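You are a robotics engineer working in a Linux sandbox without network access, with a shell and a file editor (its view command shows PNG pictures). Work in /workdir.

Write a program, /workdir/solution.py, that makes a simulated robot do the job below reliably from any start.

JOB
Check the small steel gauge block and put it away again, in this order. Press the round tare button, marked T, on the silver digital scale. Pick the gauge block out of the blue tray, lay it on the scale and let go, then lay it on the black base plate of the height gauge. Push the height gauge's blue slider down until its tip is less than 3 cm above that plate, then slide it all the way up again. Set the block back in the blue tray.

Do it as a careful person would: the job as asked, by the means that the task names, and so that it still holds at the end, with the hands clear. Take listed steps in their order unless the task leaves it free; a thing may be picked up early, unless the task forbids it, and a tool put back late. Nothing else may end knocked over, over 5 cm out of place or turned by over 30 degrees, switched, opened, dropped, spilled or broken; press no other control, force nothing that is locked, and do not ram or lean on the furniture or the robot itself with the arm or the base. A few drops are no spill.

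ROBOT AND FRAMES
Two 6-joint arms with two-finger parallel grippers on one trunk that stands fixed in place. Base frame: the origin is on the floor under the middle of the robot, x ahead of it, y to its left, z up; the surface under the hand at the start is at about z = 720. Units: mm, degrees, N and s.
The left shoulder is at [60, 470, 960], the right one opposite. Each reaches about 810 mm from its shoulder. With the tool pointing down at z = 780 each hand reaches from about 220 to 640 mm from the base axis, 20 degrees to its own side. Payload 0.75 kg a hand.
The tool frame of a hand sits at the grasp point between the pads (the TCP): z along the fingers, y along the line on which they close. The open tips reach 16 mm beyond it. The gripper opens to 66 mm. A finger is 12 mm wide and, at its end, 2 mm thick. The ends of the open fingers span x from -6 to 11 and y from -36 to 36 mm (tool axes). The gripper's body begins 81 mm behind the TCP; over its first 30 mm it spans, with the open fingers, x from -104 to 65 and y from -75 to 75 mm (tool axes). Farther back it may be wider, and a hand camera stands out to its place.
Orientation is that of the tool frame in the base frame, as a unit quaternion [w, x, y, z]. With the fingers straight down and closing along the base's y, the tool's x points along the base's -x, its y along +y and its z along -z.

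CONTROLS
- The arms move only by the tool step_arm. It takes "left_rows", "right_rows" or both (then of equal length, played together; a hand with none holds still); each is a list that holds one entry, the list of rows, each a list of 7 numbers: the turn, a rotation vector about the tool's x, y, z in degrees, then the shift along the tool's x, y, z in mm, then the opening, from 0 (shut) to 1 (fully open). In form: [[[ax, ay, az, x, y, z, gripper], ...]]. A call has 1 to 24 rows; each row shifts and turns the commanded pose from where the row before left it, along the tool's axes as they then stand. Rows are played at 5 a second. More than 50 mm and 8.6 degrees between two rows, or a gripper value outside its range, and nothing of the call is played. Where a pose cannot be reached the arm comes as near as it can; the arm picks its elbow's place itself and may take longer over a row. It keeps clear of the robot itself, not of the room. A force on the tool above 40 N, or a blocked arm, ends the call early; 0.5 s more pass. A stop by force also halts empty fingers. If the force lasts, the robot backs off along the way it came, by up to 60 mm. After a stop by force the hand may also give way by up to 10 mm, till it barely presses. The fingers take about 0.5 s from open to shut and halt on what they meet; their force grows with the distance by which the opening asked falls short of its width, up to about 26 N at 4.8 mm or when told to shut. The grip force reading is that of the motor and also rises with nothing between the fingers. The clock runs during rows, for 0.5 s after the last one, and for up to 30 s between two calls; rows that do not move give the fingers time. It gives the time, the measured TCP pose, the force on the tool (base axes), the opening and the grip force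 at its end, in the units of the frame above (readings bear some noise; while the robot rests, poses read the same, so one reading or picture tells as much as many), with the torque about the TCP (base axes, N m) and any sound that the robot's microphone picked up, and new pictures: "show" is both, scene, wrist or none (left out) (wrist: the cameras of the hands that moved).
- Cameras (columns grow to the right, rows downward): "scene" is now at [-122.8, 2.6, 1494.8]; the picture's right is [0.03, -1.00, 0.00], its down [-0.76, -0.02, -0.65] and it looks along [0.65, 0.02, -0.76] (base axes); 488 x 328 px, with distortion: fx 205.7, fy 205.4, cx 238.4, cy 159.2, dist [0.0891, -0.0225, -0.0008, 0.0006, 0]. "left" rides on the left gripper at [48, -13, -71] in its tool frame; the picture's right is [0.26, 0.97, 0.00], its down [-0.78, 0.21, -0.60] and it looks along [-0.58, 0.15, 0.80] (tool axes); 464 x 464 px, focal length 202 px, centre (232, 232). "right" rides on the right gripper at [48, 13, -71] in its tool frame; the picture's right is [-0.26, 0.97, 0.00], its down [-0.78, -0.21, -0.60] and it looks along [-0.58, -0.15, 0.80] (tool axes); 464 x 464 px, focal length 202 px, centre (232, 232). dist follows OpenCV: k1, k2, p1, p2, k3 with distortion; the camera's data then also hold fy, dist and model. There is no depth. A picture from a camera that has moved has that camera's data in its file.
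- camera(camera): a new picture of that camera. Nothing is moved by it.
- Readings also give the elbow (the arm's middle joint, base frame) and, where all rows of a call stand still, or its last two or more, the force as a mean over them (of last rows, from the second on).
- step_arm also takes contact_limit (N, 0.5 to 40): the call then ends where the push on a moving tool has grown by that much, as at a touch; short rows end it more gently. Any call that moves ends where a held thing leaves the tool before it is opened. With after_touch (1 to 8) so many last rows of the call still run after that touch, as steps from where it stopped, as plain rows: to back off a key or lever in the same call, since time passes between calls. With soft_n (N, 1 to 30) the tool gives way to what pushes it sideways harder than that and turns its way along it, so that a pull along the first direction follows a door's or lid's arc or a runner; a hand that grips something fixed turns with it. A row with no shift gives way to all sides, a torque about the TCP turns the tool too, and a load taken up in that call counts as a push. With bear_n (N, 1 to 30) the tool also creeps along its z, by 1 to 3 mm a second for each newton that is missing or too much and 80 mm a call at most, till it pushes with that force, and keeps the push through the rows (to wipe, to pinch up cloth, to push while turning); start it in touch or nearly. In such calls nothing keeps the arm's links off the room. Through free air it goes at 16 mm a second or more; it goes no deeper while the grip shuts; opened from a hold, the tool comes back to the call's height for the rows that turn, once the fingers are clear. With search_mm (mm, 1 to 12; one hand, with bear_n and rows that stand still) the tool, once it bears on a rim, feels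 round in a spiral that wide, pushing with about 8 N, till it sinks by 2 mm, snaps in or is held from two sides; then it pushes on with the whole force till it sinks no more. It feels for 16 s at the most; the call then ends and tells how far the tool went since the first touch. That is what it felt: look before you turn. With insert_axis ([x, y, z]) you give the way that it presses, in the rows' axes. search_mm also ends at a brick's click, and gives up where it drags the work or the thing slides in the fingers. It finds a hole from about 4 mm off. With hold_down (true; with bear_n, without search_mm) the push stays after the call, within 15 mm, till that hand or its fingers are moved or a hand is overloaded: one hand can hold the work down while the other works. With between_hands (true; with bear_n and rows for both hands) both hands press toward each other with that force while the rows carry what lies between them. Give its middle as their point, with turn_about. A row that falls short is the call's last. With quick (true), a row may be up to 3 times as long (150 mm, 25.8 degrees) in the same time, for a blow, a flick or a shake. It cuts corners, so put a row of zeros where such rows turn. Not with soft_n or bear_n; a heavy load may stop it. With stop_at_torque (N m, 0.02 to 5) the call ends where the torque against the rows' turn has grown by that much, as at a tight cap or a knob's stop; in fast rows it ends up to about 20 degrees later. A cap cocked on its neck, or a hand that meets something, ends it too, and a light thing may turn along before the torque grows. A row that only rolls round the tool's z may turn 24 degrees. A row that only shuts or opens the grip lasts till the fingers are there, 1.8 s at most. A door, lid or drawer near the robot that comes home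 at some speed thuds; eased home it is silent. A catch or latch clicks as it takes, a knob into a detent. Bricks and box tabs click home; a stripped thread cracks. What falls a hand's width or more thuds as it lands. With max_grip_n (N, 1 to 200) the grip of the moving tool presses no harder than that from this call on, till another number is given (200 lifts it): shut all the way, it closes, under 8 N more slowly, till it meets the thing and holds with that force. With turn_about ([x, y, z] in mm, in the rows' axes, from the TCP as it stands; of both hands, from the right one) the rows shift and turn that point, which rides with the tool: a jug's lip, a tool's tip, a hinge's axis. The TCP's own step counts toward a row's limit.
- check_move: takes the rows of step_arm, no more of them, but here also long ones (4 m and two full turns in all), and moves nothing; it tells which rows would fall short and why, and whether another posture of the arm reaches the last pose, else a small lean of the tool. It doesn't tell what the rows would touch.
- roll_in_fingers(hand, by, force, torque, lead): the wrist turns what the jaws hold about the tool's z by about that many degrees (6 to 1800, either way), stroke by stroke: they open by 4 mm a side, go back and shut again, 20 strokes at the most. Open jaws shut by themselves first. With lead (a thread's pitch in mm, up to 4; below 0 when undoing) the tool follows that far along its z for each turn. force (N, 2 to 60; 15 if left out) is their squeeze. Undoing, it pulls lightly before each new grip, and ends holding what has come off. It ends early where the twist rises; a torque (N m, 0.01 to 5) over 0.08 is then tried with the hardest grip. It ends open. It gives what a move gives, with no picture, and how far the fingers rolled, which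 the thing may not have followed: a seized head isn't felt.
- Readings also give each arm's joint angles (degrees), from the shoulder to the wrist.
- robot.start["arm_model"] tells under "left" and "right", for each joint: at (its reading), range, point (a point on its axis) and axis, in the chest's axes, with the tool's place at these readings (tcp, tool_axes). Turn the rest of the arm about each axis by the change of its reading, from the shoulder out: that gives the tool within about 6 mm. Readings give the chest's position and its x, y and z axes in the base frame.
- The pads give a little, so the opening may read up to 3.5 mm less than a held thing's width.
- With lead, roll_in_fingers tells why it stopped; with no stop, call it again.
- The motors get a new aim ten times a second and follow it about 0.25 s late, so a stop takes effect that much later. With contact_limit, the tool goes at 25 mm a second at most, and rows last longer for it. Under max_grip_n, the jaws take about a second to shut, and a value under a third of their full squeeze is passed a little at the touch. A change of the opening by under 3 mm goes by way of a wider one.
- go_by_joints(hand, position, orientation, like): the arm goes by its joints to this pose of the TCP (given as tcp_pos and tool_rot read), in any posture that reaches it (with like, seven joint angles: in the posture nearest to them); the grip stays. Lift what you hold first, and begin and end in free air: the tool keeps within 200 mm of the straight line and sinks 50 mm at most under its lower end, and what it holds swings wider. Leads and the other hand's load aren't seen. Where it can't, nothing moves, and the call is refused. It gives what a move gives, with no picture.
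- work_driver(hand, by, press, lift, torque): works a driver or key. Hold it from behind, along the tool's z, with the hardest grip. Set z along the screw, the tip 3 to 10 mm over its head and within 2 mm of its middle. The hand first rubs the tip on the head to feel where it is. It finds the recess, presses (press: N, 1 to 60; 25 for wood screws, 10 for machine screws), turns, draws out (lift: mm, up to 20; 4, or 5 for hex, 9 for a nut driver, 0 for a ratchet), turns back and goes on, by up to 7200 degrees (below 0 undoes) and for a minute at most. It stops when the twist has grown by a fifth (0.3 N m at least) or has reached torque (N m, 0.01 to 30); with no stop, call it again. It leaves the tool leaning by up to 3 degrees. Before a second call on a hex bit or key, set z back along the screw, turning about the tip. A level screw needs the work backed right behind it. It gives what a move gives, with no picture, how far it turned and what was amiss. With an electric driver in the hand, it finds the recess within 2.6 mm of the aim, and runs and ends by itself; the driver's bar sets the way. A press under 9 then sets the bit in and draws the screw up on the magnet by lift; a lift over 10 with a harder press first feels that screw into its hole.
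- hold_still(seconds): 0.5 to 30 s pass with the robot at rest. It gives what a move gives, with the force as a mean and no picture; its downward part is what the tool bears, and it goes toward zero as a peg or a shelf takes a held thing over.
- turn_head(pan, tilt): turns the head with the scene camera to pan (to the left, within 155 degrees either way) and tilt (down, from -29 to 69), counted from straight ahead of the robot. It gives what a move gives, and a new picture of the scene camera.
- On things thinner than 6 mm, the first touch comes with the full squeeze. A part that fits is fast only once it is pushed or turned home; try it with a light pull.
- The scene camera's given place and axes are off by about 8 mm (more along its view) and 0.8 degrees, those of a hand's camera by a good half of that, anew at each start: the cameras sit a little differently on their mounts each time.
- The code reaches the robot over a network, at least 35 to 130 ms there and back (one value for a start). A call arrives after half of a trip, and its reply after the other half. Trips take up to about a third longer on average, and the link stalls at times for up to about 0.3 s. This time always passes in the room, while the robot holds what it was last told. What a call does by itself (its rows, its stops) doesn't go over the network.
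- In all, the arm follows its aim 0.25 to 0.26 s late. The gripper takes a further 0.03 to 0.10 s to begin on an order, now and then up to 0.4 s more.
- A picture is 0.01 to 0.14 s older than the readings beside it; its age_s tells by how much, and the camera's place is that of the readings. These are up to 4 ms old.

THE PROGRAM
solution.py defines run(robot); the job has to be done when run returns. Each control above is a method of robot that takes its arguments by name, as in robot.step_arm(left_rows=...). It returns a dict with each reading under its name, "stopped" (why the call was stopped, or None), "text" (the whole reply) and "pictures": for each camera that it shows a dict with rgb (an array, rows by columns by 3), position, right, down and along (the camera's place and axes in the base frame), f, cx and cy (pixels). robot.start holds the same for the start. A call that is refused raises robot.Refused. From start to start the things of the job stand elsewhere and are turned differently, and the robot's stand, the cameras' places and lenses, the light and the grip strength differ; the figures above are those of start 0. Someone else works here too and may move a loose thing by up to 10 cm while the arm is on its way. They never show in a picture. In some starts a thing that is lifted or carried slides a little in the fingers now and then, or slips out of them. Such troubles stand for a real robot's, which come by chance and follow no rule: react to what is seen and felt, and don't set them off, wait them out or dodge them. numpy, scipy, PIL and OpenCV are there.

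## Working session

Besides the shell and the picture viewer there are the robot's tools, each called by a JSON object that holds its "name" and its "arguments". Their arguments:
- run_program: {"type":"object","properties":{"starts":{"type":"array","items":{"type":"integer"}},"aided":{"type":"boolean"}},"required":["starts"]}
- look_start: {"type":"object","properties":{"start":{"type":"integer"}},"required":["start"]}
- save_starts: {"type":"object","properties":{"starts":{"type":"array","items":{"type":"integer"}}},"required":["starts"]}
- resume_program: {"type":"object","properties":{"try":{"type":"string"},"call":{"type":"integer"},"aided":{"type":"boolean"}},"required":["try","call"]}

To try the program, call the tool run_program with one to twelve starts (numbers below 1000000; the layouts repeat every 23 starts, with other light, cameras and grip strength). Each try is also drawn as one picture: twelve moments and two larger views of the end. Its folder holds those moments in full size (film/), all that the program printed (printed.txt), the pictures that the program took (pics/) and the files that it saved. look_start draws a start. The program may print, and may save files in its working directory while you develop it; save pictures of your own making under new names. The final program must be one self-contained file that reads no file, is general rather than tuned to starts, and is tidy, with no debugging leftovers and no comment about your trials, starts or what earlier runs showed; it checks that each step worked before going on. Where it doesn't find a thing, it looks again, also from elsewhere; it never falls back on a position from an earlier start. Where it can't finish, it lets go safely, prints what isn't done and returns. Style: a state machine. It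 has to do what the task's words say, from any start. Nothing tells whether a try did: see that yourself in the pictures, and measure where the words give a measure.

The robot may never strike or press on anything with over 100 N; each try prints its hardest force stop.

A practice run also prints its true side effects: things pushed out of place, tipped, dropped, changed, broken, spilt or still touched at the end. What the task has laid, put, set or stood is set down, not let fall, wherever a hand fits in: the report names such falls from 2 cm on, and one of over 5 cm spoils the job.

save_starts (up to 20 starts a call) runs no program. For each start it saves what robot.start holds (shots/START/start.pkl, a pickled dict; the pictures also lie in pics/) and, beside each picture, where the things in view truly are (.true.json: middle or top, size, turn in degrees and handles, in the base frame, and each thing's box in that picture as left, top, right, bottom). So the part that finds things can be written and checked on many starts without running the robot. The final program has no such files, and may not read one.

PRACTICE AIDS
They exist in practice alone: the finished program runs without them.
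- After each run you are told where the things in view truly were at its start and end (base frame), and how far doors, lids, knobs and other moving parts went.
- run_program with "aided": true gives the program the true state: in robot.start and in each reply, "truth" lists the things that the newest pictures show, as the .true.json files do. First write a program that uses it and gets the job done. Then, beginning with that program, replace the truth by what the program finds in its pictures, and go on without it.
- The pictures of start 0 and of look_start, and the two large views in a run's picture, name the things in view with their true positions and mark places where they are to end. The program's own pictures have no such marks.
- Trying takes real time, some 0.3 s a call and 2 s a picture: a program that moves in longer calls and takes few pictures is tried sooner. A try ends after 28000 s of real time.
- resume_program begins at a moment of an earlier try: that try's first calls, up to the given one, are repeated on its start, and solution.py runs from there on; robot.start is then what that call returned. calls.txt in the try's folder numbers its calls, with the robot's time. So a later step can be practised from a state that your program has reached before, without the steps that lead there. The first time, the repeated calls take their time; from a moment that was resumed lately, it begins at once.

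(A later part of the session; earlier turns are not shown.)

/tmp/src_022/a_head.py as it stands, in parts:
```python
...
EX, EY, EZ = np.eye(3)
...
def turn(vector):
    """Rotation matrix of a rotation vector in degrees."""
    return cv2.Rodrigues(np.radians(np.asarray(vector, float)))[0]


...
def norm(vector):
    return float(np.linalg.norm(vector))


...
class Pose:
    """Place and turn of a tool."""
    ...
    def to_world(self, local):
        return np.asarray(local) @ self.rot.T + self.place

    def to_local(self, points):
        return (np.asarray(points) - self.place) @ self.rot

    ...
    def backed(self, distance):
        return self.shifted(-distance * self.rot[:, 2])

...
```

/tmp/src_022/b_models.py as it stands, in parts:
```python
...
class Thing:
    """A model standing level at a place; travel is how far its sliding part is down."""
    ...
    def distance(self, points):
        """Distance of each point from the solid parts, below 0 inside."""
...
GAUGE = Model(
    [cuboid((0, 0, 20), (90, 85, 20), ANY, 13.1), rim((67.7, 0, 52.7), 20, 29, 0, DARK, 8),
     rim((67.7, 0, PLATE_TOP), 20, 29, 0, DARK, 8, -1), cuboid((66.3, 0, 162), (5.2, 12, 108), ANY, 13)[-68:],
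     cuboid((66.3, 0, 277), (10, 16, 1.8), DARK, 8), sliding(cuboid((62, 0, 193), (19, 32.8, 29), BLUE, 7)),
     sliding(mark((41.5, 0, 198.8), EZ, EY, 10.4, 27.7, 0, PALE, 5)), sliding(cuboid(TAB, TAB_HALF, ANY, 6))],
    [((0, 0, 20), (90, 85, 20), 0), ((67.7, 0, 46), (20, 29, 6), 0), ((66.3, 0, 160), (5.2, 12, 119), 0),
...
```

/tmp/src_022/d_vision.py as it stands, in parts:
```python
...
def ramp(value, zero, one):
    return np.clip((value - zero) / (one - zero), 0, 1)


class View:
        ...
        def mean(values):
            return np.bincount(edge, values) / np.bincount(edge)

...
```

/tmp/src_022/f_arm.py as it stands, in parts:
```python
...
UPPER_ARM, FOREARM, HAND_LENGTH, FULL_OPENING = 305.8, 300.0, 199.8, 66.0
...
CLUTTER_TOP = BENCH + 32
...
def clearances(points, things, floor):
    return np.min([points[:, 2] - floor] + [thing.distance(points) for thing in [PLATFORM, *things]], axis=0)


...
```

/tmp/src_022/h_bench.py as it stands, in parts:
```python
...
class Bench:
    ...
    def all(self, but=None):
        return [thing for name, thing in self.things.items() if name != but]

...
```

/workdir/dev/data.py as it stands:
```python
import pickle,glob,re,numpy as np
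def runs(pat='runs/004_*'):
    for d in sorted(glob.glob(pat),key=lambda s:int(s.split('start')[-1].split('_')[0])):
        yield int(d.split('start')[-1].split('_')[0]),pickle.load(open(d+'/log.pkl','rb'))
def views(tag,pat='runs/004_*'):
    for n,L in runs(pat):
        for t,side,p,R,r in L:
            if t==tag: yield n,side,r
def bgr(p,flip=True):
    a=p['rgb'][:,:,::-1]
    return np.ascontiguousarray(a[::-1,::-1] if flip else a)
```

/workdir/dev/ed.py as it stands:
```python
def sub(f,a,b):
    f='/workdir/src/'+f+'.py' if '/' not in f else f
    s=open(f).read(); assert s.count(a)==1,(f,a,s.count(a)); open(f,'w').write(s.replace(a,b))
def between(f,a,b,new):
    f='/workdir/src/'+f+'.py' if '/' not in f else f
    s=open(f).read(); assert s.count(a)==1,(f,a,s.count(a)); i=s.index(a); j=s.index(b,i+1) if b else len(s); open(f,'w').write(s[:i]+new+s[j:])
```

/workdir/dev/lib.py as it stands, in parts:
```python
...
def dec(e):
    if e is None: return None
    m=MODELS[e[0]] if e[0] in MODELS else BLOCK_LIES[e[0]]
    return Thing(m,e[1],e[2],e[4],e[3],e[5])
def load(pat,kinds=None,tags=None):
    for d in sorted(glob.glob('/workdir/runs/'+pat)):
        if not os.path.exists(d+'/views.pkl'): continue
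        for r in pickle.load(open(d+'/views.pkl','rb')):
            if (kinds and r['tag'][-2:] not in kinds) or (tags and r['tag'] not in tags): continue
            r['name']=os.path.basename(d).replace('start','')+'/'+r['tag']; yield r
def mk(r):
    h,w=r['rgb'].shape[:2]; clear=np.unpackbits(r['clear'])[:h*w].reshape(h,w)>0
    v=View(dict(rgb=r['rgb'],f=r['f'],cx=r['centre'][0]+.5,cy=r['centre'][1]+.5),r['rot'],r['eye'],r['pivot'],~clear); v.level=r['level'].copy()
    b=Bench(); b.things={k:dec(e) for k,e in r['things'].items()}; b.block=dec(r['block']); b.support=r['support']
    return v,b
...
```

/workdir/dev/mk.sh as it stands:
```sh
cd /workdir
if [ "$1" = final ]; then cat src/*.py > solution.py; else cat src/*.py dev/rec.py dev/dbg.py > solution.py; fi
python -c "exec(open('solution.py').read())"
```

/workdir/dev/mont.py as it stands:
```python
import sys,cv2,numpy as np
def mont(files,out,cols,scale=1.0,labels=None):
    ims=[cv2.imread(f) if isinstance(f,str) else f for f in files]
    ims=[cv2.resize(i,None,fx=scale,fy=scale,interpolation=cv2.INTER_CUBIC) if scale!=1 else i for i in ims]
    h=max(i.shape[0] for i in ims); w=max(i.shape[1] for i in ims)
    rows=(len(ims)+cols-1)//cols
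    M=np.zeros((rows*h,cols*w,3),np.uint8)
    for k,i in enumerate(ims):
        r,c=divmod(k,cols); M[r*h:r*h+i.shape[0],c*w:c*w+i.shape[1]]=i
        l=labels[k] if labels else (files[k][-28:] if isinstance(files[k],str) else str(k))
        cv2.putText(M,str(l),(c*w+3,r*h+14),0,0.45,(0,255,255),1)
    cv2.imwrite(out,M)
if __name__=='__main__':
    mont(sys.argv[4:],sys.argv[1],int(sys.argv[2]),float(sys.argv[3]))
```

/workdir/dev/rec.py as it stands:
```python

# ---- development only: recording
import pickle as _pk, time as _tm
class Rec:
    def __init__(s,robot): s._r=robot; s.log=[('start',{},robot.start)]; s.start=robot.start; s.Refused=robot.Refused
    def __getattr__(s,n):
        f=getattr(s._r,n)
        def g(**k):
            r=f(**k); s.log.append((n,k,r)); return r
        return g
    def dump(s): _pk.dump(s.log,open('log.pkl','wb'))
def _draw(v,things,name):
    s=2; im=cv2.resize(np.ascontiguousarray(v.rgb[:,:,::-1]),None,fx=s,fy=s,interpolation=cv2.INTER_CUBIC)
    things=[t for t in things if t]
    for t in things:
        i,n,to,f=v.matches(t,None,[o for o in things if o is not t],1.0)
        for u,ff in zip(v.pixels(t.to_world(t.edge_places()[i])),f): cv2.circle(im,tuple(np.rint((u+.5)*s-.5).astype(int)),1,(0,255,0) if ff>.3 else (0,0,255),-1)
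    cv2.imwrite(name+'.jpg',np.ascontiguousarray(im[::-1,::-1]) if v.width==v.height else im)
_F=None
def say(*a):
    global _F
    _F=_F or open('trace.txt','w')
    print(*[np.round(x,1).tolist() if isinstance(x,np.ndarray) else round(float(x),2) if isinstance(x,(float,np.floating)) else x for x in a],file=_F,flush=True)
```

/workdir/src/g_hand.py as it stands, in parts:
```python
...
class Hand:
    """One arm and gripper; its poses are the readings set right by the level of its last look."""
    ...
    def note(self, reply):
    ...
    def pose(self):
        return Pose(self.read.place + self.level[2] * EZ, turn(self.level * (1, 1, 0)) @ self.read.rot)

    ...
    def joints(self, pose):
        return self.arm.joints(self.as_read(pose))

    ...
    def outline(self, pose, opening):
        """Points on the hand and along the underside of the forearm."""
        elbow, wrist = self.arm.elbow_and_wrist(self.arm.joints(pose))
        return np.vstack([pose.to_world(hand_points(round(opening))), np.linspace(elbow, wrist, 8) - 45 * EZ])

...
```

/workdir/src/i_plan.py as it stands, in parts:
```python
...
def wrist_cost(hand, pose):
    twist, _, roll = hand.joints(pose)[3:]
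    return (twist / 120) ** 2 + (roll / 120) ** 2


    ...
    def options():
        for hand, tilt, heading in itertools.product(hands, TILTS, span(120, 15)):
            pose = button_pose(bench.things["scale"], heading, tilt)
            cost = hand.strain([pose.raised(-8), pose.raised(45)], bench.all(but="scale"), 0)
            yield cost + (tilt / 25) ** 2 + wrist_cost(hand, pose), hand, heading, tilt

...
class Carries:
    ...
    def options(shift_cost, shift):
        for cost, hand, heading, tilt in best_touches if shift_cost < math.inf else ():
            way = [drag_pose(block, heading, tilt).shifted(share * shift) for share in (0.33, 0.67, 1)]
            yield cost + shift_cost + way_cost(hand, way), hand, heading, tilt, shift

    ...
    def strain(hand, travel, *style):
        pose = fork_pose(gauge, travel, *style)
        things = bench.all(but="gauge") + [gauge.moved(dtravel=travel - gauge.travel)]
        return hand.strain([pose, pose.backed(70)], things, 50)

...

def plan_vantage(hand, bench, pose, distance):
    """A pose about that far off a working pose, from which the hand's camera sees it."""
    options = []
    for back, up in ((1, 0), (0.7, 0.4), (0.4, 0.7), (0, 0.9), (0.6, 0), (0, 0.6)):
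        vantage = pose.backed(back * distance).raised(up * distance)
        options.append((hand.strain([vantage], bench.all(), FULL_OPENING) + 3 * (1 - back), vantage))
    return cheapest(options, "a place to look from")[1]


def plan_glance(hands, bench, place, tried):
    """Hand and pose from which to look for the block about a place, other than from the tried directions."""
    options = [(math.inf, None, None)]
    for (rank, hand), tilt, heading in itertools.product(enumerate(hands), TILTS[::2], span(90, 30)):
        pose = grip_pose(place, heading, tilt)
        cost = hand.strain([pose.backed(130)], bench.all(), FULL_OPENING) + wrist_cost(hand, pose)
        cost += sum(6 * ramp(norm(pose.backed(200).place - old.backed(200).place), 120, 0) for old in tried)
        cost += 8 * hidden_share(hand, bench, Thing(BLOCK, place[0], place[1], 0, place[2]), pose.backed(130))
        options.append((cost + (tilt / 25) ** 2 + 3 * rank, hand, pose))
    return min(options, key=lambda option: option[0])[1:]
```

```bash
cd /workdir && cat > dev/r71.py <<'E'
from lib import *
class FR:
    def __init__(s,r): s.start=r
log=pickle.load(open('runs/028_start71/log.pkl','rb'))
r=list(load('028_start71',tags=['184sb']))[0]; v,B=mk(r)
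for k,t in B.things.items(): print(k,t.place.round(1),round(t.yaw,1),t.travel)
H=[Hand(FR(log[0][2]),s) for s in('left','right')]
h=H[0]; h.note(log[265][2]); h.level=r['level_after']
rows=log[266][1]['left_rows'][0]; print(len(rows))
p=h.read
for row in rows:
    p=Pose(p.to_world(row[3:6]),p.rot@turn(row[:3]))
    q=Pose(p.place+h.level[2]*EZ,turn(h.level*(1,1,0))@p.rot)
    pts=h.outline(q,66); c=clearances(pts,B.all(),CLUTTER_TOP)
    print(q.place.round(),h.joints(q).round(),round(c.min(),1),q.to_local(pts[c.argmin()]).round(), pts[c.argmin()].round())
h.note(log[266][2]); print(h.pose.place,h.joints(h.pose).round())
print(log[266][2]['text'][:1200])
E
python dev/r71.py
```

```text
tray [429.7 198.9 720. ] -3.4 0.0
scale [536.2  11.3 720. ] -2.3 0.0
gauge [632.8 293.5 720. ] -1.7 3.6032382252950454
15
[304. 110. 844.] [ -73.   46.  -40.   45.   67. -121.] 37.7 [ 65.  25. -75.] [204.  93. 859.]
[328. 126. 849.] [ -69.   50.  -41.   47.   61. -112.] 62.0 [ 65.  25. -75.] [227. 120. 868.]
[351. 142. 854.] [ -64.   53.  -41.   47.   55. -103.] 80.6 [ 10. -35.  16.] [359. 109. 833.]
[375. 157. 859.] [-59.  56. -41.  46.  50. -92.] 84.1 [ 10. -33.  16.] [378. 126. 837.]
[398. 173. 864.] [-54.  57. -40.  43.  45. -79.] 86.6 [ 10. -35.  16.] [397. 141. 842.]
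[422. 189. 869.] [-48.  59. -38.  38.  41. -64.] 92.1 [ 10. -35.  16.] [416. 157. 846.]
[445. 205. 874.] [-42.  59. -36.  30.  39. -46.] 99.4 [ 10. -35.  16.] [435. 174. 851.]
[469. 221. 879.] [-37.  58. -33.  22.  40. -28.] 104.6 [ 10. -35.  16.] [454. 192. 857.]
[493. 237. 884.] [-32.  57. -30.  14.  42. -11.] 110.0 [ 10. -35.  16.] [474. 210. 862.]
[516. 253. 889.] [-28.  54. -27.   7.  47.   4.] 88.6 [-10.  45. -11.] [546. 285. 907.]
[540. 269. 894.] [-24.  51. -23.   3.  53.  17.] 62.6 [-7. 42. -2.] [571. 296. 901.]
[563. 285. 899.] [-20.  46. -18.  -0.  60.  28.] 39.2 [-4. 38.  7.] [595. 307. 896.]
[587. 301. 904.] [-17.  41. -12.  -2.  69.  38.] 25.6 [-0. 35. 16.] [618. 319. 890.]
[611. 317. 909.] [-14.  33.  -5.  -3.  80.  46.] 17.4 [-16.  52. -29.] [661. 332. 940.]
[611. 317. 909.] [-14.  33.  -5.  -3.  80.  46.] 17.4 [-16.  52. -29.] [661. 332. 940.]
[598.9        308.9        901.42377971] [-15.  34.  -7.  -4.  80.  45.]
t: 1376.9
left_tcp_pos: [598.9, 308.9, 894.4]
left_tool_rot: [0.034, 0.494, 0.868, -0.028]
left_contact_force: [-5.0, -0.1, 1.4]
left_moment: [0.04, -0.66, 0.12]
left_grip_width: 65.1
left_finger_force: 0.1
left_joint angles: [15.2, 45.0, 0.0, 52.1, 4.1, 80.0, -44.8]
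left_elbow: [304.0, 402.7, 1127.3]
right_tcp_pos: [325.2, -476.5, 1127.2]
right_tool_rot: [0.007, -0.001, 0.999, 0.036]
right_contact_force: [0.3, -0.3, 1.2]
right_moment: [-0.04, 0.32, -0.01]
right_grip_width: 65.9
right_finger_force: 0.0
right_joint angles: [-4.5, -16.9, 0.0, 94.9, 4.2, 101.5, -3.9]
right_elbow: [29.3, -467.5, 1263.4]
left joints allow a turn about the tool's z of: [130.0, -220.0]
chest position: [-0.3, -0.0, 960.1]
chest axes: [[1.0, 0.0, 0.0002], [0.0, 1.0, 0.0], [-0.0002, 0.0, 1.0]]
head pan, tilt: [-0.1, 52.1]
stops so far: 1, the hardest at 40 N
stopped in row 15 (left hand): the force on the tool passed its limit at 40 N (the readings are from after the stop); the commanded pose is now the measured one
```

```bash
cd /workdir && cat > dev/vroom.py <<'E'
from lib import *
class FR:
    def __init__(s,r): s.start=r
out=[]
for d in sorted(glob.glob('runs/02[678]_start*')):
    if d.endswith('028_start71'): continue
    log=pickle.load(open(d+'/log.pkl','rb'))
    H=[Hand(FR(log[0][2]),s) for s in('left','right')]
    idx={}
    for n,k,r in log:
        if 'left_tcp_pos' in r:
            for h in H: idx[tuple(np.round(r[h.side+'_tcp_pos'],1))]=(h,r)
    for r in load(os.path.basename(d),kinds=['sv']):
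        key=tuple(np.round(r['pivot'],1))
        if key not in idx: continue
        h,rep=idx[key]; h.note(rep); h.level=r['level']
        things={k:dec(e) for k,e in r['things'].items()}
        pts=h.outline(h.pose,66)
        out.append((things['gauge'].distance(pts).min(),r['name'],str(r.get('args'))[:20],h.pose.place.round().tolist()))
out.sort()
print(len(out),np.percentile([o[0] for o in out],[0,1,5,10,25,50]).round())
for o in out[:25]: print(round(o[0],1),*o[1:])
E
python dev/vroom.py; cat dev/dbg.py | head -70
```

```text
508 [ 35.  53.  66.  86. 103. 134.]
35.0 028_91/34sv ['gauge'] [453.0, 144.0, 874.0]
47.3 028_81/36sv ['gauge'] [549.0, 287.0, 830.0]
48.1 028_91/57sv ['gauge'] [400.0, 206.0, 880.0]
50.6 028_77/35sv ['gauge'] [489.0, 220.0, 914.0]
53.0 028_64/32sv ['gauge'] [478.0, 230.0, 920.0]
53.1 026_74/31sv ['gauge'] [578.0, -242.0, 909.0]
53.1 028_74/24sv ['gauge'] [572.0, -247.0, 868.0]
53.4 028_64/34sv ['gauge'] [480.0, 232.0, 921.0]
54.1 028_77/37sv ['gauge'] [478.0, 217.0, 916.0]
54.5 027_90/35sv ['gauge'] [449.0, 312.0, 870.0]
55.9 027_89/23sv ['gauge'] [407.0, 293.0, 918.0]
56.0 026_74/21sv ['gauge'] [583.0, -239.0, 914.0]
56.3 028_91/43sv ['scale'] [454.0, 112.0, 870.0]
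56.9 027_89/21sv ['gauge'] [411.0, 284.0, 911.0]
57.9 027_89/31sv ['gauge'] [400.0, 292.0, 898.0]
58.3 026_74/23sv ['gauge'] [585.0, -249.0, 923.0]
61.1 028_91/51sv ['gauge'] [418.0, 215.0, 918.0]
61.3 028_86/45sv ['gauge'] [414.0, 164.0, 917.0]
61.4 028_86/47sv ['gauge'] [409.0, 168.0, 909.0]
61.4 028_74/30sv ['gauge'] [589.0, -218.0, 908.0]
62.7 028_81/48sv ['tray'] [469.0, 348.0, 858.0]
63.3 028_64/36sv ['gauge'] [470.0, 247.0, 912.0]
63.8 028_86/43sv ['gauge'] [415.0, 169.0, 907.0]
63.8 028_91/35sv ['gauge'] [455.0, 148.0, 950.0]
65.7 028_91/39sv ['scale'] [449.0, 109.0, 870.0]
import sys as _sys
_N=[0]
def _wrap(cls,name,after):
    f=getattr(cls,name)
    def g(self,*a,**k):
        pre=(dict(self.things),self.block,self.support,a[0].level.copy()) if cls is Bench else None
        t0=_tm.process_time(); r=f(self,*a,**k); after(self,a,r,pre,_tm.process_time()-t0); return r
    setattr(cls,name,g)
_V=[]
def _enc(t): return None if t is None else ([k for k,m in list(MODELS.items())+list(enumerate(BLOCK_LIES)) if m is t.model][0],*t.place,t.yaw,t.travel)
def _shot(kind):
    def after(b,a,r,pre,dt):
        if kind=='tr' and a[1].model in BLOCK_LIES: return
        if kind=='sb' and not r and _sys._getframe(3).f_code.co_name=='g' and _sys._getframe(2).f_code.co_name=='find_block': return
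        v=a[0]; _N[0]+=1; tag=f'{_N[0]:02d}{kind}'
        t={'sv':lambda:b.things[a[1]],'tr':lambda:r,'sl':lambda:b.things['gauge'],'fb':lambda:b.block,'sb':lambda:b.block,'ov':lambda:r}[kind]()
        ok=bool(r) if isinstance(r,(bool,np.bool_)) else r is not None
        say(' ',tag,'OK' if ok else 'FAIL',*((_enc(t)[0],t.score,t.seen,t.place,t.yaw,t.travel) if t and ok else ()),'lv',v.level,b.support if kind in('fb','sb') else '',f'{dt:.1f}s')
        things=b.all()+[b.block]
        if kind=='tr' and r: things=[x for x in things if x is not a[1]]+[r]
        if kind=='ov': things=[r]
        _draw(v,things,tag)
        _V.append(dict(tag=tag,rgb=v.rgb,f=v.f,centre=v.centre,rot=v.rot,eye=v.eye,pivot=v.pivot,clear=np.packbits(v.clear),level=pre[3],things={k:_enc(t) for k,t in pre[0].items()},block=_enc(pre[1]),support=pre[2],
            args=[_enc(x) if isinstance(x,Thing) else x for x in a[1:]],result=_enc(t) if ok else None,level_after=v.level,call=len(_R.log)-1))
    return after
for _n,_k in (('survey','sv'),('track','tr'),('measure_slider','sl'),('find_block','fb'),('spot_block','sb'),('overview','ov')): _wrap(Bench,_n,_shot(_k))
def _st(h,a,r,pre,dt):
    R=h.reply; s=h.side; x=[l for l in R['text'].split('\n') if not l.startswith(('t:','left_','right_','chest','head','left joints','right joints','stops so far'))]
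    say(f'   #{len(_R.log)-1}',s[0],R['t'],len(a[0]),h.pose.place,'miss',(h.pose.place-a[0][-1].place) if a[0] else '','F',R[s+'_contact_force'],'w',h.width,R[s+'_finger_force'],'j',R[s+'_joint angles'][1],*[l[:130] for l in x])
_wrap(Hand,'follow',_st)
for _n in ('find','tare','pick','drag','lay','check','tip','slide_down','slide_up','clear','recover','seek_block'):
    def _mk(n):
        f=getattr(Job,n)
        def g(self):
            say('==',n,self.step,'call',len(_R.log)-1)
            try: return f(self)
            except Trouble as e: say('!!',str(e)); raise
        setattr(Job,n,g)
    _mk(_n)
for _n in ('plan_press','plan_pull','plan_fork'):
    def _mk(n):
        f=globals()[n]
        def g(*a):
            t0=_tm.process_time(); r=f(*a); say(' ',n,r[0].side,*r[1:],f'{_tm.process_time()-t0:.1f}s'); return r
        globals()[n]=g
    _mk(_n)
_best=Carries.best
def _g(c,b):
    r=_best(c,b)
    if b is c.bench.block: say('  carry',r[0],r[1] and r[1].side,*r[2:])
    return r
Carries.best=_g
_sink=Hand.sink
def _f(h,goal,*a,**k):
    r=_sink(h,goal,*a,**k); say('  sink',r,'miss',h.pose.place-goal.place); return r
Hand.sink=_f
_cp=changed_places
def changed_places(before,after,centre):
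    r=list(_cp(before,after,centre)); _N[0]+=1; say('  %02dch'%_N[0],centre,'->',*r)
    old, new = (view.channels[0] - np.median(view.channels[0]) for view in (before, after))
    change = cv2.GaussianBlur(np.maximum(np.maximum(new - cv2.dilate(old, None), cv2.erode(old, None) - new), 0),(0,0),1.5)
    im=cv2.resize(np.vstack([after.rgb[:,:,::-1],np.dstack([np.clip(change*2500,0,255).astype(np.uint8)]*3)]),None,fx=2,fy=2)
    for i,p in enumerate(r):
        u=after.pixels(p)
        for dy in(0,after.height): cv2.circle(im,(int(u[0]*2),int((u[1]+dy)*2)),16,[(0,255,0),(0,255,255),(0,0,255)][i],1)
    cv2.imwrite('%02dch.jpg'%_N[0],im); _pk.dump([(dict(rgb=v.rgb,f=v.f,cx=v.centre[0]+.5,cy=v.centre[1]+.5),v.rot,v.eye,v.clear) for v in(before,after)]+[centre],open('%02dch.pkl'%_N[0],'wb'))
    return r
def run(robot):
    global _R
    _R=Rec(robot)
```

```bash
cd /workdir && cat > dev/troom.py <<'E'
from lib import *
class FR:
    def __init__(s,r): s.start=r
out=[]
for d in sorted(glob.glob('runs/'+sys.argv[1]+'_start*')):
    if d.endswith('028_start71'): continue
    log=pickle.load(open(d+'/log.pkl','rb'))
    H={s:Hand(FR(log[0][2]),s) for s in('left','right')}
    gs=[dec(r['result']) for r in load(os.path.basename(d),kinds=['sv','tr']) if r['result'] and r['result'][0]=='gauge']
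    g=Thing(GAUGE,*np.mean([t.place[:2] for t in gs],0),np.mean([t.yaw for t in gs]))
    state={}
    cur=None
    for l in open(d+'/trace.txt'):
        if l.startswith('=='): cur=l.split()[1]
        elif l.startswith('   #'): state[int(l.split()[0][1:])]=cur
    for i in range(1,len(log)):
        n,k,r=log[i]
        if n!='step_arm': continue
        s='left' if 'left_rows' in k else 'right'; h=H[s]; rows=k[s+'_rows'][0]
        if max(norm(row[3:6]) for row in rows)<14 or len(rows)<6: continue
        h.note(log[i-1][2]); p=h.read; rs=[]
        for row in rows:
            p=Pose(p.to_world(row[3:6]),p.rot@turn(row[:3])); rs.append(g.distance(h.outline(p,max(h.width,row[6]*66))).min())
        j=int(np.argmin(rs))
        if 0<j<len(rs)-2: out.append((rs[j],os.path.basename(d),i,state.get(i) or state.get(i+1),j,len(rs),round(rs[0]),round(rs[-1])))
out.sort()
print(len(out))
for o in out[:25]: print(round(o[0],1),*o[1:])
E
python dev/troom.py '02[678]'
```

```text
95
30.7 028_start77 115 lay 6 10 47 51
35.1 027_start82 155 pick 2 13 39 102
48.0 027_start89 90 slide_down 1 12 50 110
59.8 027_start89 72 lay 7 13 133 63
61.9 026_start75 90 slide_down 3 12 77 104
62.9 026_start80 104 slide_down 4 12 88 105
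63.0 026_start80 85 lay 5 15 112 98
63.5 028_start86 102 lay 4 12 89 90
64.6 027_start84 92 slide_down 3 12 79 103
67.6 027_start82 92 slide_down 3 12 86 111
67.7 027_start86 77 lay 4 12 90 89
67.8 026_start77 71 lay 4 12 98 91
67.8 026_start71 117 slide_down 4 12 92 109
70.7 027_start85 75 lay 5 12 119 110
71.9 027_start91 89 slide_down 3 12 88 108
72.0 026_start81 90 slide_down 3 12 87 108
72.4 026_start71 98 lay 5 14 130 84
72.9 028_start64 76 lay 4 12 104 93
73.1 027_start90 99 slide_down 3 12 88 108
73.3 027_start82 72 lay 10 14 138 80
74.5 028_start82 97 lay 4 12 116 88
75.0 027_start92 71 lay 5 13 106 99
75.4 027_start88 93 slide_down 3 13 91 108
76.3 026_start78 86 lay 8 14 132 97
77.4 028_start91 103 lay 5 9 108 82
```

```bash
cd /workdir && cp -r src /tmp/src_028 && python - <<'E'
import sys; sys.path.insert(0,'dev')
from ed import *
sub('i_plan','''def plan_vantage(hand, bench, pose, distance):''','''def vantage_cost(hand, bench, pose):
    """What it takes to look from a pose; a thing last seen from afar may stand nearer than it seemed."""
    points = hand.outline(pose, FULL_OPENING)
    room = min(thing.distance(points).min() for thing in bench.all())
    return math.inf if room < 30 else hand.strain([pose], bench.all(), FULL_OPENING) + 6 * ramp(room, 48, 30)


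def plan_vantage(hand, bench, pose, distance):''')
sub('i_plan','''        options.append((hand.strain([vantage], bench.all(), FULL_OPENING) + 3 * (1 - back), vantage))''','''        options.append((vantage_cost(hand, bench, vantage) + 3 * (1 - back), vantage))''')
sub('i_plan','''        cost = hand.strain([pose.backed(130)], bench.all(), FULL_OPENING) + wrist_cost(hand, pose)''','''        cost = vantage_cost(hand, bench, pose.backed(130)) + wrist_cost(hand, pose)''')
E
grep -n -B16 -A6 '#176' runs/028_start77/trace.txt | cut -c1-190; sh dev/mk.sh; cat dev/sum.py
```

```text
259-   #165 l 365.2 0 [378.8, 239.6, 875.0] miss  F [5.1, -3.6, 0.6] w 65.9 0.1 j 14.3
260-   #166 l 366.0 0 [378.8, 239.7, 874.9] miss  F [4.1, -3.8, 1.0] w 65.9 0.1 j 14.3
261-  50sv FAIL lv [-1.5, 0.3, 3.4]  0.5s
262-  51fb OK 0 0.62 0.75 [390.4, 252.6, 720.0] 29.7 0.0 lv [-1.5, 0.3, 3.4] None 0.3s
263-   #167 l 368.4 4 [396.0, 251.9, 802.8] miss [3.0, -2.2, 14.0] F [-1.5, -0.3, 5.1] w 43.9 0.0 j 23.8
264-   #168 l 369.4 1 [393.7, 254.6, 788.0] miss [0.7, 0.5, -0.8] F [0.8, -0.3, 5.7] w 43.9 0.0 j 25.9
265-   #169 l 370.2 0 [393.6, 254.7, 787.9] miss  F [0.1, 0.2, 5.8] w 43.9 0.1 j 25.9
266-  52fb OK 0 0.69 0.75 [389.8, 250.4, 720.0] 29.01 0.0 lv [-1.6, 0.4, 3.4] None 0.5s
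267-   #170 l 372.0 2 [391.9, 253.6, 756.9] miss [-0.5, 1.7, 0.1] F [-2.8, 3.8, 6.7] w 43.9 0.1 j 30.5
268-   #171 l 372.7 0 [391.9, 253.5, 756.8] miss  F [-3.2, 2.3, 6.1] w 43.9 0.1 j 30.5
269-  53fb OK 0 0.68 0.58 [389.9, 249.8, 720.0] 28.85 0.0 lv [-1.7, 0.6, 2.9] None 1.3s
270-   #172 l 375.1 1 [391.1, 252.6, 749.1] miss [-1.4, 1.4, -1.2] F [-4.3, 5.1, 6.4] w 43.9 0.0 j 31.7
271-   #173 l 376.1 1 [392.0, 250.6, 745.4] miss [-0.5, -0.6, 0.5] F [-5.7, 5.4, 7.1] w 43.9 0.1 j 32.3
272-   #174 l 377.0 1 [391.3, 251.2, 742.0] miss [-1.2, -0.0, -0.9] F [-9.6, 5.9, 6.1] w 43.9 0.1 j 32.8
273-   #175 l 378.1 1 [391.8, 250.8, 740.3] miss [-0.7, -0.4, 0.8] F [-11.1, 6.8, 8.8] w 44.4 1.2 j 33.1
274-  sink None miss [-0.7, -0.4, -0.5]
275:   #176 l 378.9 0 [391.0, 254.1, 739.9] miss  F [0.6, -1.0, 1.1] w 19.0 32.9 j 33.1 stopped in row 1 (left hand): the force on the tool passed its limit at 40 N (the readings are from af
276-   #177 l 380.7 5 [387.0, 256.7, 794.9] miss [-4.0, 2.6, -10.1] F [5.2, -4.5, -9.0] w 19.0 32.8 j 25.0
277-   #178 l 381.7 1 [389.6, 255.6, 804.6] miss [-1.4, 1.5, -0.4] F [3.9, -4.3, -8.7] w 19.0 33.1 j 23.6
278-== lay 3 call 178
279-   #179 l 384.2 8 [335.8, 83.3, 886.0] miss [4.4, -0.4, 12.5] F [-8.5, 15.9, -0.3] w 19.0 33.1 j 25.8
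280-   #180 l 385.2 1 [330.7, 83.3, 874.7] miss [-0.7, -0.4, 1.2] F [-8.4, 14.7, -0.7] w 19.0 33.5 j 27.2
281-   #181 l 386.0 0 [330.7, 83.1, 874.7] miss  F [-7.4, 12.4, 0.2] w 19.0 32.8 j 27.2
import sys,glob,re,numpy as np
for d in sorted(glob.glob(f'/workdir/runs/{sys.argv[1]}_*'),key=lambda s:int(s.split('start')[-1])):
    try: T=open(d+'/trace.txt').read().split('\n')
    except Exception: print(d,'no trace'); continue
    out=[];st='';mx={};t=0
    for l in T:
        if l.startswith('=='):
            st=l.split()[1]
            if st not in('recover',): out.append('|'+{'slide_down':'DN','slide_up':'UP','seek_block':'seek'}.get(st,st))
        elif l.startswith('!!'): out.append('!!'+l[3:50]+'!!')
        elif (m:=re.match(r'\s+(\d+)(\w\w) (OK|FAIL)(?: (\S+) (\S+))?',l)):
            ok=m[3]=='OK'
            if not ok: out.append(f'{m[1]}{m[2]}X')
            elif m[4]=="lv": pass
            elif len(sys.argv)>2 or float(m[5])<(0.3 if m[2]=="sb" else 0.45) or (m[4] in '12'): out.append(f'{m[1]}{m[2]}{"" if m[4] not in "12" else "L"+m[4]}{m[5][1:4]}')
        elif (m:=re.match(r'\s+sink (\S+) miss \[(.*)\]',l)): out.append('s%+.0f'%eval(m[2])[2]+('n' if m[1]=='None' else ''))
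        elif (m:=re.search(r'#\d+ . (\S+) .*F \[(.*?)\]',l)):
            t=float(m[1]); F=np.linalg.norm(eval(m[2]))
            if F>34: out.append(f'F{F:.0f}')
            if 'heard' in l and 'click' not in l: out.append(l[l.index('heard'):][:30])
    print(d.split('/')[-1],f'{t:.0f}s',' '.join(out)[:900])
```

{"name": "run_program", "arguments": {"starts": [94,95,96,97,98,99,100,101,102,103,104,105]}}

```text
start 94: the program ran to its end; ended at 312 s after 162 calls; force stops 0; side effects: none; picture: runs/029_start94/film.png
truly, at the start (base frame, mm): digital scale tare button middle [450.0, -35.0, 739.0], slid to -0.0 (shut 0.0, open 2.0); gauge block middle [416.0, 200.0, 728.0], turned -90.0 degrees; digital scale pan top [554.0, 20.0, 738.0], turned -90.0 degrees; height gauge plate top [584.0, 300.0, 760.0], turned -90.0 degrees; gauge slider middle [671.0, 297.0, 908.0], slid to 1.5 (shut 0.0, open 90.0); parts tray top [416.0, 200.0, 724.0], turned 0.0 degrees; parts tray middle [416.0, 200.0, 737.0], turned 0.0 degrees; digital scale middle [536.0, 20.0, 729.0], turned -90.0 degrees; height gauge middle [611.0, 300.0, 858.0], turned -90.0 degrees
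truly, at the end (base frame, mm): digital scale tare button middle [450.0, -35.0, 739.0], slid to -0.0 (shut 0.0, open 2.0); gauge block middle [418.0, 206.0, 728.0], turned -90.0 degrees; digital scale pan top [554.0, 20.0, 738.0], turned -90.0 degrees; height gauge plate top [584.0, 300.0, 760.0], turned -90.0 degrees; gauge slider middle [671.0, 297.0, 909.0], slid to 0.7 (shut 0.0, open 90.0); parts tray top [417.0, 204.0, 724.0], turned 0.0 degrees
truly, parts that move: digital scale tare button slides from 0 (shut) to 2 (open) mm: -0 at the start, -0 to 2 on the way, -0 at the end; gauge slider slides from 0 (shut) to 90 (open) mm: 1.5 at the start, -0 to 81.8 on the way, 0.7 at the end
The job is done.

start 95: the program ran to its end; ended at 345 s after 170 calls; force stops 0; side effects: none; picture: runs/029_start95/film.png
truly, at the start (base frame, mm): digital scale tare button middle [384.0, -40.0, 739.0], slid to -0.0 (shut 0.0, open 2.0); gauge block middle [350.0, 195.0, 728.0], turned -90.0 degrees; digital scale pan top [488.0, 15.0, 738.0], turned -90.0 degrees; height gauge plate top [518.0, 295.0, 760.0], turned -90.0 degrees; gauge slider middle [605.0, 292.0, 908.0], slid to 1.5 (shut 0.0, open 90.0); parts tray top [350.0, 195.0, 724.0], turned 0.0 degrees; digital scale middle [470.0, 15.0, 729.0], turned -90.0 degrees; parts tray middle [350.0, 195.0, 737.0], turned 0.0 degrees
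truly, at the end (base frame, mm): digital scale tare button middle [384.0, -40.0, 739.0], slid to -0.0 (shut 0.0, open 2.0); gauge block middle [353.0, 195.0, 728.0], turned -91.0 degrees; digital scale pan top [488.0, 15.0, 738.0], turned -90.0 degrees; height gauge plate top [518.0, 295.0, 760.0], turned -90.0 degrees; gauge slider middle [605.0, 292.0, 909.0], slid to 0.1 (shut 0.0, open 90.0); parts tray top [350.0, 195.0, 724.0], turned 0.0 degrees
truly, parts that move: digital scale tare button slides from 0 (shut) to 2 (open) mm: -0 at the start, -0 to 2 on the way, -0 at the end; gauge slider slides from 0 (shut) to 90 (open) mm: 1.5 at the start, -0 to 75.8 on the way, 0.1 at the end
Could not pick up the block: the block has moved.
The job is done.

start 96: the program ran to its end; ended at 287 s after 153 calls; force stops 0; side effects: none; picture: runs/029_start96/film.png
truly, at the start (base frame, mm): digital scale tare button middle [364.0, -35.0, 739.0], slid to -0.0 (shut 0.0, open 2.0); gauge block middle [330.0, 200.0, 728.0], turned -90.0 degrees; digital scale pan top [468.0, 20.0, 738.0], turned -90.0 degrees; height gauge plate top [498.0, 300.0, 760.0], turned -90.0 degrees; gauge slider middle [585.0, 297.0, 908.0], slid to 1.5 (shut 0.0, open 90.0); parts tray top [330.0, 200.0, 724.0], turned 0.0 degrees; parts tray middle [330.0, 200.0, 737.0], turned 0.0 degrees; height gauge middle [525.0, 300.0, 858.0], turned -90.0 degrees
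truly, at the end (base frame, mm): gauge block middle [326.0, 200.0, 728.0], turned -91.0 degrees; digital scale pan top [468.0, 20.0, 738.0], turned -90.0 degrees; height gauge plate top [498.0, 300.0, 760.0], turned -90.0 degrees; gauge slider middle [585.0, 297.0, 909.0], slid to 0.1 (shut 0.0, open 90.0); parts tray top [330.0, 200.0, 724.0], turned 0.0 degrees
truly, parts that move: digital scale tare button slides from 0 (shut) to 2 (open) mm: -0 at the start, -0 to 2 on the way, -0 at the end; gauge slider slides from 0 (shut) to 90 (open) mm: 1.5 at the start, -0 to 79.8 on the way, 0.1 at the end
The job is done.

start 97: the program ran to its end; ended at 276 s after 162 calls; force stops 0; side effects: none; picture: runs/029_start97/film.png
truly, at the start (base frame, mm): digital scale tare button middle [322.0, -371.0, 739.0], slid to -0.0 (shut 0.0, open 2.0); gauge block middle [464.0, -181.0, 728.0], turned -135.0 degrees; digital scale pan top [434.0, -406.0, 738.0], turned -135.0 degrees; height gauge plate top [653.0, -229.0, 760.0], turned -135.0 degrees; gauge slider middle [713.0, -293.0, 908.0], slid to 1.5 (shut 0.0, open 90.0); parts tray top [464.0, -181.0, 724.0], turned -45.0 degrees; milled part middle [735.0, 571.0, 946.0], turned -135.0 degrees; digital scale middle [421.0, -393.0, 729.0], turned -135.0 degrees
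truly, at the end (base frame, mm): digital scale tare button middle [322.0, -371.0, 739.0], slid to -0.0 (shut 0.0, open 2.0); gauge block middle [465.0, -182.0, 728.0], turned -136.0 degrees; digital scale pan top [434.0, -406.0, 738.0], turned -135.0 degrees; height gauge plate top [654.0, -229.0, 760.0], turned -135.0 degrees; gauge slider middle [713.0, -293.0, 909.0], slid to 0.1 (shut 0.0, open 90.0); parts tray top [464.0, -181.0, 724.0], turned -45.0 degrees; digital scale middle [421.0, -393.0, 729.0], turned -135.0 degrees; aluminium blank middle [474.0, -595.0, 732.0], turned -132.0 degrees
truly, parts that move: digital scale tare button slides from 0 (shut) to 2 (open) mm: -0 at the start, -0 to 2 on the way, -0 at the end; gauge slider slides from 0 (shut) to 90 (open) mm: 1.5 at the start, -0 to 77.4 on the way, 0.1 at the end
The job is done.

start 98: the program ran to its end; ended at 292 s after 158 calls; force stops 0; side effects: none; picture: runs/029_start98/film.png
truly, at the start (base frame, mm): digital scale tare button middle [434.0, 86.0, 739.0], slid to -0.0 (shut 0.0, open 2.0); gauge block middle [400.0, 321.0, 728.0], turned -90.0 degrees; digital scale pan top [538.0, 141.0, 738.0], turned -90.0 degrees; height gauge plate top [568.0, 421.0, 760.0], turned -90.0 degrees; gauge slider middle [655.0, 418.0, 908.0], slid to 1.5 (shut 0.0, open 90.0); parts tray top [400.0, 321.0, 724.0], turned 0.0 degrees; parts tray middle [400.0, 321.0, 737.0], turned 0.0 degrees
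truly, at the end (base frame, mm): gauge block middle [426.0, 319.0, 728.0], turned -72.0 degrees; digital scale pan top [538.0, 141.0, 738.0], turned -90.0 degrees; height gauge plate top [568.0, 421.0, 760.0], turned -90.0 degrees; gauge slider middle [655.0, 418.0, 909.0], slid to 0.1 (shut 0.0, open 90.0); parts tray top [400.0, 321.0, 724.0], turned 0.0 degrees; parts tray middle [400.0, 321.0, 737.0], turned 0.0 degrees
truly, parts that move: digital scale tare button slides from 0 (shut) to 2 (open) mm: -0 at the start, -0 to 2 on the way, -0 at the end; gauge slider slides from 0 (shut) to 90 (open) mm: 1.5 at the start, -0 to 76 on the way, 0.1 at the end
The job is done.

start 99: the program ran to its end; ended at 343 s after 176 calls; force stops 0; side effects: none; picture: runs/029_start99/film.png
truly, at the start (base frame, mm): digital scale tare button middle [334.0, -187.0, 739.0], slid to -0.0 (shut 0.0, open 2.0); gauge block middle [300.0, 48.0, 728.0], turned -90.0 degrees; digital scale pan top [438.0, -132.0, 738.0], turned -90.0 degrees; height gauge plate top [468.0, 148.0, 760.0], turned -90.0 degrees; gauge slider middle [555.0, 145.0, 908.0], slid to 1.5 (shut 0.0, open 90.0); parts tray top [300.0, 48.0, 724.0], turned 0.0 degrees; parts tray middle [300.0, 48.0, 737.0], turned 0.0 degrees; digital scale middle [420.0, -132.0, 729.0], turned -90.0 degrees; height gauge middle [495.0, 148.0, 858.0], turned -90.0 degrees
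truly, at the end (base frame, mm): digital scale tare button middle [334.0, -187.0, 739.0], slid to -0.0 (shut 0.0, open 2.0); gauge block middle [298.0, 52.0, 728.0], turned -93.0 degrees; digital scale pan top [438.0, -132.0, 738.0], turned -90.0 degrees; height gauge plate top [468.0, 148.0, 760.0], turned -90.0 degrees; gauge slider middle [555.0, 145.0, 909.0], slid to 0.1 (shut 0.0, open 90.0); parts tray top [299.0, 47.0, 724.0], turned 0.0 degrees; wiping cloth middle [505.0, 480.0, 730.0], turned -87.0 degrees
truly, parts that move: digital scale tare button slides from 0 (shut) to 2 (open) mm: -0 at the start, -0 to 2 on the way, -0 at the end; gauge slider slides from 0 (shut) to 90 (open) mm: 1.5 at the start, -0 to 72.8 on the way, 0.1 at the end
Could not pick up the block: the block was not where it had been.
The job is done.

start 100: the program ran to its end; ended at 478 s after 240 calls; force stops 0; side effects: none; picture: runs/029_start100/film.png
truly, at the start (base frame, mm): digital scale tare button middle [384.0, -156.0, 739.0], slid to -0.0 (shut 0.0, open 2.0); gauge block middle [350.0, 79.0, 728.0], turned -90.0 degrees; digital scale pan top [488.0, -101.0, 738.0], turned -90.0 degrees; height gauge plate top [518.0, 179.0, 760.0], turned -90.0 degrees; gauge slider middle [605.0, 176.0, 908.0], slid to 1.5 (shut 0.0, open 90.0); parts tray top [350.0, 79.0, 724.0], turned 0.0 degrees; digital scale middle [470.0, -101.0, 729.0], turned -90.0 degrees; parts tray middle [350.0, 79.0, 737.0], turned 0.0 degrees; height gauge middle [545.0, 179.0, 858.0], turned -90.0 degrees
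truly, at the end (base frame, mm): digital scale tare button middle [384.0, -156.0, 739.0], slid to -0.0 (shut 0.0, open 2.0); gauge block middle [350.0, 82.0, 728.0], turned -90.0 degrees; digital scale pan top [488.0, -101.0, 738.0], turned -90.0 degrees; height gauge plate top [518.0, 179.0, 760.0], turned -90.0 degrees; gauge slider middle [605.0, 176.0, 908.0], slid to 1.1 (shut 0.0, open 90.0); parts tray top [350.0, 81.0, 724.0], turned 0.0 degrees
truly, parts that move: digital scale tare button slides from 0 (shut) to 2 (open) mm: -0 at the start, -0 to 2 on the way, -0 at the end; gauge slider slides from 0 (shut) to 90 (open) mm: 1.5 at the start, -0 to 76.3 on the way, 1.1 at the end
Could not pick up the block: the block was not where it had been.
Could not drag the block to where it can be picked up: no hand can get at the block.
Could not lay the block down: the block slipped out of the fingers.
The job is done.

start 101: the program ran to its end; ended at 321 s after 167 calls; force stops 0; side effects: none; picture: runs/029_start101/film.png
truly, at the start (base frame, mm): digital scale tare button middle [384.0, -149.0, 739.0], slid to -0.0 (shut 0.0, open 2.0); gauge block middle [350.0, 86.0, 728.0], turned -90.0 degrees; digital scale pan top [488.0, -94.0, 738.0], turned -90.0 degrees; height gauge plate top [518.0, 186.0, 760.0], turned -90.0 degrees; gauge slider middle [605.0, 183.0, 908.0], slid to 1.5 (shut 0.0, open 90.0); parts tray top [350.0, 86.0, 724.0], turned 0.0 degrees; parts tray middle [350.0, 86.0, 737.0], turned 0.0 degrees; height gauge middle [545.0, 186.0, 858.0], turned -90.0 degrees; digital scale middle [470.0, -94.0, 729.0], turned -90.0 degrees
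truly, at the end (base frame, mm): digital scale tare button middle [384.0, -149.0, 739.0], slid to -0.0 (shut 0.0, open 2.0); gauge block middle [351.0, 85.0, 728.0], turned -90.0 degrees; digital scale pan top [488.0, -94.0, 738.0], turned -90.0 degrees; height gauge plate top [518.0, 186.0, 760.0], turned -90.0 degrees; gauge slider middle [605.0, 183.0, 909.0], slid to 0.2 (shut 0.0, open 90.0); parts tray top [350.0, 86.0, 724.0], turned 0.0 degrees
truly, parts that move: digital scale tare button slides from 0 (shut) to 2 (open) mm: -0 at the start, -0 to 2 on the way, -0 at the end; gauge slider slides from 0 (shut) to 90 (open) mm: 1.5 at the start, -0 to 73.4 on the way, 0.2 at the end
The job is done.

start 102: the program ran to its end; ended at 326 s after 168 calls; force stops 0; side effects: none; picture: runs/029_start102/film.png
truly, at the start (base frame, mm): digital scale tare button middle [443.0, 170.0, 739.0], slid to -0.0 (shut 0.0, open 2.0); gauge block middle [253.0, 313.0, 728.0], turned -45.0 degrees; digital scale pan top [478.0, 283.0, 738.0], turned -45.0 degrees; height gauge plate top [301.0, 502.0, 760.0], turned -45.0 degrees; gauge slider middle [365.0, 561.0, 908.0], slid to 1.5 (shut 0.0, open 90.0); parts tray top [253.0, 313.0, 724.0], turned 45.0 degrees; height gauge middle [320.0, 521.0, 858.0], turned -45.0 degrees; parts tray middle [253.0, 313.0, 737.0], turned 45.0 degrees
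truly, at the end (base frame, mm): gauge block middle [255.0, 311.0, 728.0], turned -46.0 degrees; digital scale pan top [478.0, 283.0, 738.0], turned -45.0 degrees; height gauge plate top [301.0, 502.0, 760.0], turned -45.0 degrees; gauge slider middle [365.0, 562.0, 909.0], slid to 0.1 (shut 0.0, open 90.0); parts tray top [253.0, 313.0, 724.0], turned 45.0 degrees; height gauge middle [320.0, 522.0, 858.0], turned -45.0 degrees; parts tray middle [253.0, 313.0, 737.0], turned 45.0 degrees; chip brush middle [525.0, 500.0, 728.0], turned -39.0 degrees
truly, parts that move: digital scale tare button slides from 0 (shut) to 2 (open) mm: -0 at the start, -0 to 2 on the way, -0 at the end; gauge slider slides from 0 (shut) to 90 (open) mm: 1.5 at the start, -0 to 71 on the way, 0.1 at the end
The job is done.

start 103: the program ran to its end; ended at 306 s after 156 calls; force stops 0; side effects: none; picture: runs/029_start103/film.png
truly, at the start (base frame, mm): digital scale tare button middle [434.0, -33.0, 739.0], slid to -0.0 (shut 0.0, open 2.0); gauge block middle [400.0, 202.0, 728.0], turned -90.0 degrees; digital scale pan top [538.0, 22.0, 738.0], turned -90.0 degrees; height gauge plate top [568.0, 302.0, 760.0], turned -90.0 degrees; gauge slider middle [655.0, 299.0, 908.0], slid to 1.5 (shut 0.0, open 90.0); parts tray top [400.0, 202.0, 724.0], turned 0.0 degrees; digital scale middle [520.0, 22.0, 729.0], turned -90.0 degrees; parts tray middle [400.0, 202.0, 737.0], turned 0.0 degrees
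truly, at the end (base frame, mm): gauge block middle [393.0, 201.0, 728.0], turned -91.0 degrees; digital scale pan top [538.0, 22.0, 738.0], turned -90.0 degrees; height gauge plate top [568.0, 302.0, 760.0], turned -90.0 degrees; gauge slider middle [655.0, 299.0, 909.0], slid to 0.0 (shut 0.0, open 90.0); parts tray top [400.0, 202.0, 724.0], turned 0.0 degrees
truly, parts that move: digital scale tare button slides from 0 (shut) to 2 (open) mm: -0 at the start, -0 to 2 on the way, -0 at the end; gauge slider slides from 0 (shut) to 90 (open) mm: 1.5 at the start, -0 to 76.3 on the way, 0 at the end
The job is done.

start 104: the program ran to its end; ended at 302 s after 170 calls; force stops 0; side effects: none; picture: runs/029_start104/film.png
truly, at the start (base frame, mm): digital scale tare button middle [434.0, 65.0, 739.0], slid to -0.0 (shut 0.0, open 2.0); gauge block middle [400.0, 300.0, 728.0], turned -90.0 degrees; digital scale pan top [538.0, 120.0, 738.0], turned -90.0 degrees; height gauge plate top [568.0, 400.0, 760.0], turned -90.0 degrees; gauge slider middle [655.0, 397.0, 908.0], slid to 1.5 (shut 0.0, open 90.0); parts tray top [400.0, 300.0, 724.0], turned 0.0 degrees; parts tray middle [400.0, 300.0, 737.0], turned 0.0 degrees
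truly, at the end (base frame, mm): digital scale tare button middle [434.0, 65.0, 739.0], slid to -0.0 (shut 0.0, open 2.0); gauge block middle [409.0, 301.0, 728.0], turned 90.0 degrees; digital scale pan top [538.0, 120.0, 738.0], turned -90.0 degrees; height gauge plate top [568.0, 400.0, 760.0], turned -90.0 degrees; gauge slider middle [655.0, 397.0, 909.0], slid to 0.1 (shut 0.0, open 90.0); parts tray top [400.0, 300.0, 724.0], turned 0.0 degrees; parts tray middle [400.0, 300.0, 737.0], turned 0.0 degrees
truly, parts that move: digital scale tare button slides from 0 (shut) to 2 (open) mm: -0 at the start, -0 to 2 on the way, -0 at the end; gauge slider slides from 0 (shut) to 90 (open) mm: 1.5 at the start, -0 to 79.9 on the way, 0.1 at the end
The job is done.

start 105: the program ran to its end; ended at 392 s after 206 calls; force stops 0; side effects: none; picture: runs/029_start105/film.png
truly, at the start (base frame, mm): digital scale tare button middle [384.0, 94.0, 739.0], slid to -0.0 (shut 0.0, open 2.0); gauge block middle [350.0, 329.0, 728.0], turned -90.0 degrees; digital scale pan top [488.0, 149.0, 738.0], turned -90.0 degrees; height gauge plate top [518.0, 429.0, 760.0], turned -90.0 degrees; gauge slider middle [605.0, 426.0, 908.0], slid to 1.5 (shut 0.0, open 90.0); parts tray top [350.0, 329.0, 724.0], turned 0.0 degrees; parts tray middle [350.0, 329.0, 737.0], turned 0.0 degrees; height gauge middle [545.0, 429.0, 858.0], turned -90.0 degrees
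truly, at the end (base frame, mm): gauge block middle [355.0, 329.0, 728.0], turned 92.0 degrees; digital scale pan top [488.0, 149.0, 738.0], turned -90.0 degrees; height gauge plate top [518.0, 429.0, 760.0], turned -90.0 degrees; gauge slider middle [605.0, 426.0, 909.0], slid to 0.1 (shut 0.0, open 90.0); parts tray top [350.0, 329.0, 724.0], turned 0.0 degrees; parts tray middle [350.0, 329.0, 737.0], turned 0.0 degrees; height gauge middle [545.0, 429.0, 858.0], turned -90.0 degrees
truly, parts that move: digital scale tare button slides from 0 (shut) to 2 (open) mm: -0 at the start, -0 to 2 on the way, -0 at the end; gauge slider slides from 0 (shut) to 90 (open) mm: 1.5 at the start, -0 to 75.4 on the way, 0.1 at the end
Could not slide the slider up: the slider is still 3 mm down.
Could not pick up the block: the block slipped out of the fingers.
Could not pick up the block: the left arm was stopped: stopped in row 1 (left hand): the held thing left the tool; the commanded pose is now the measured one.
The job is done.
```

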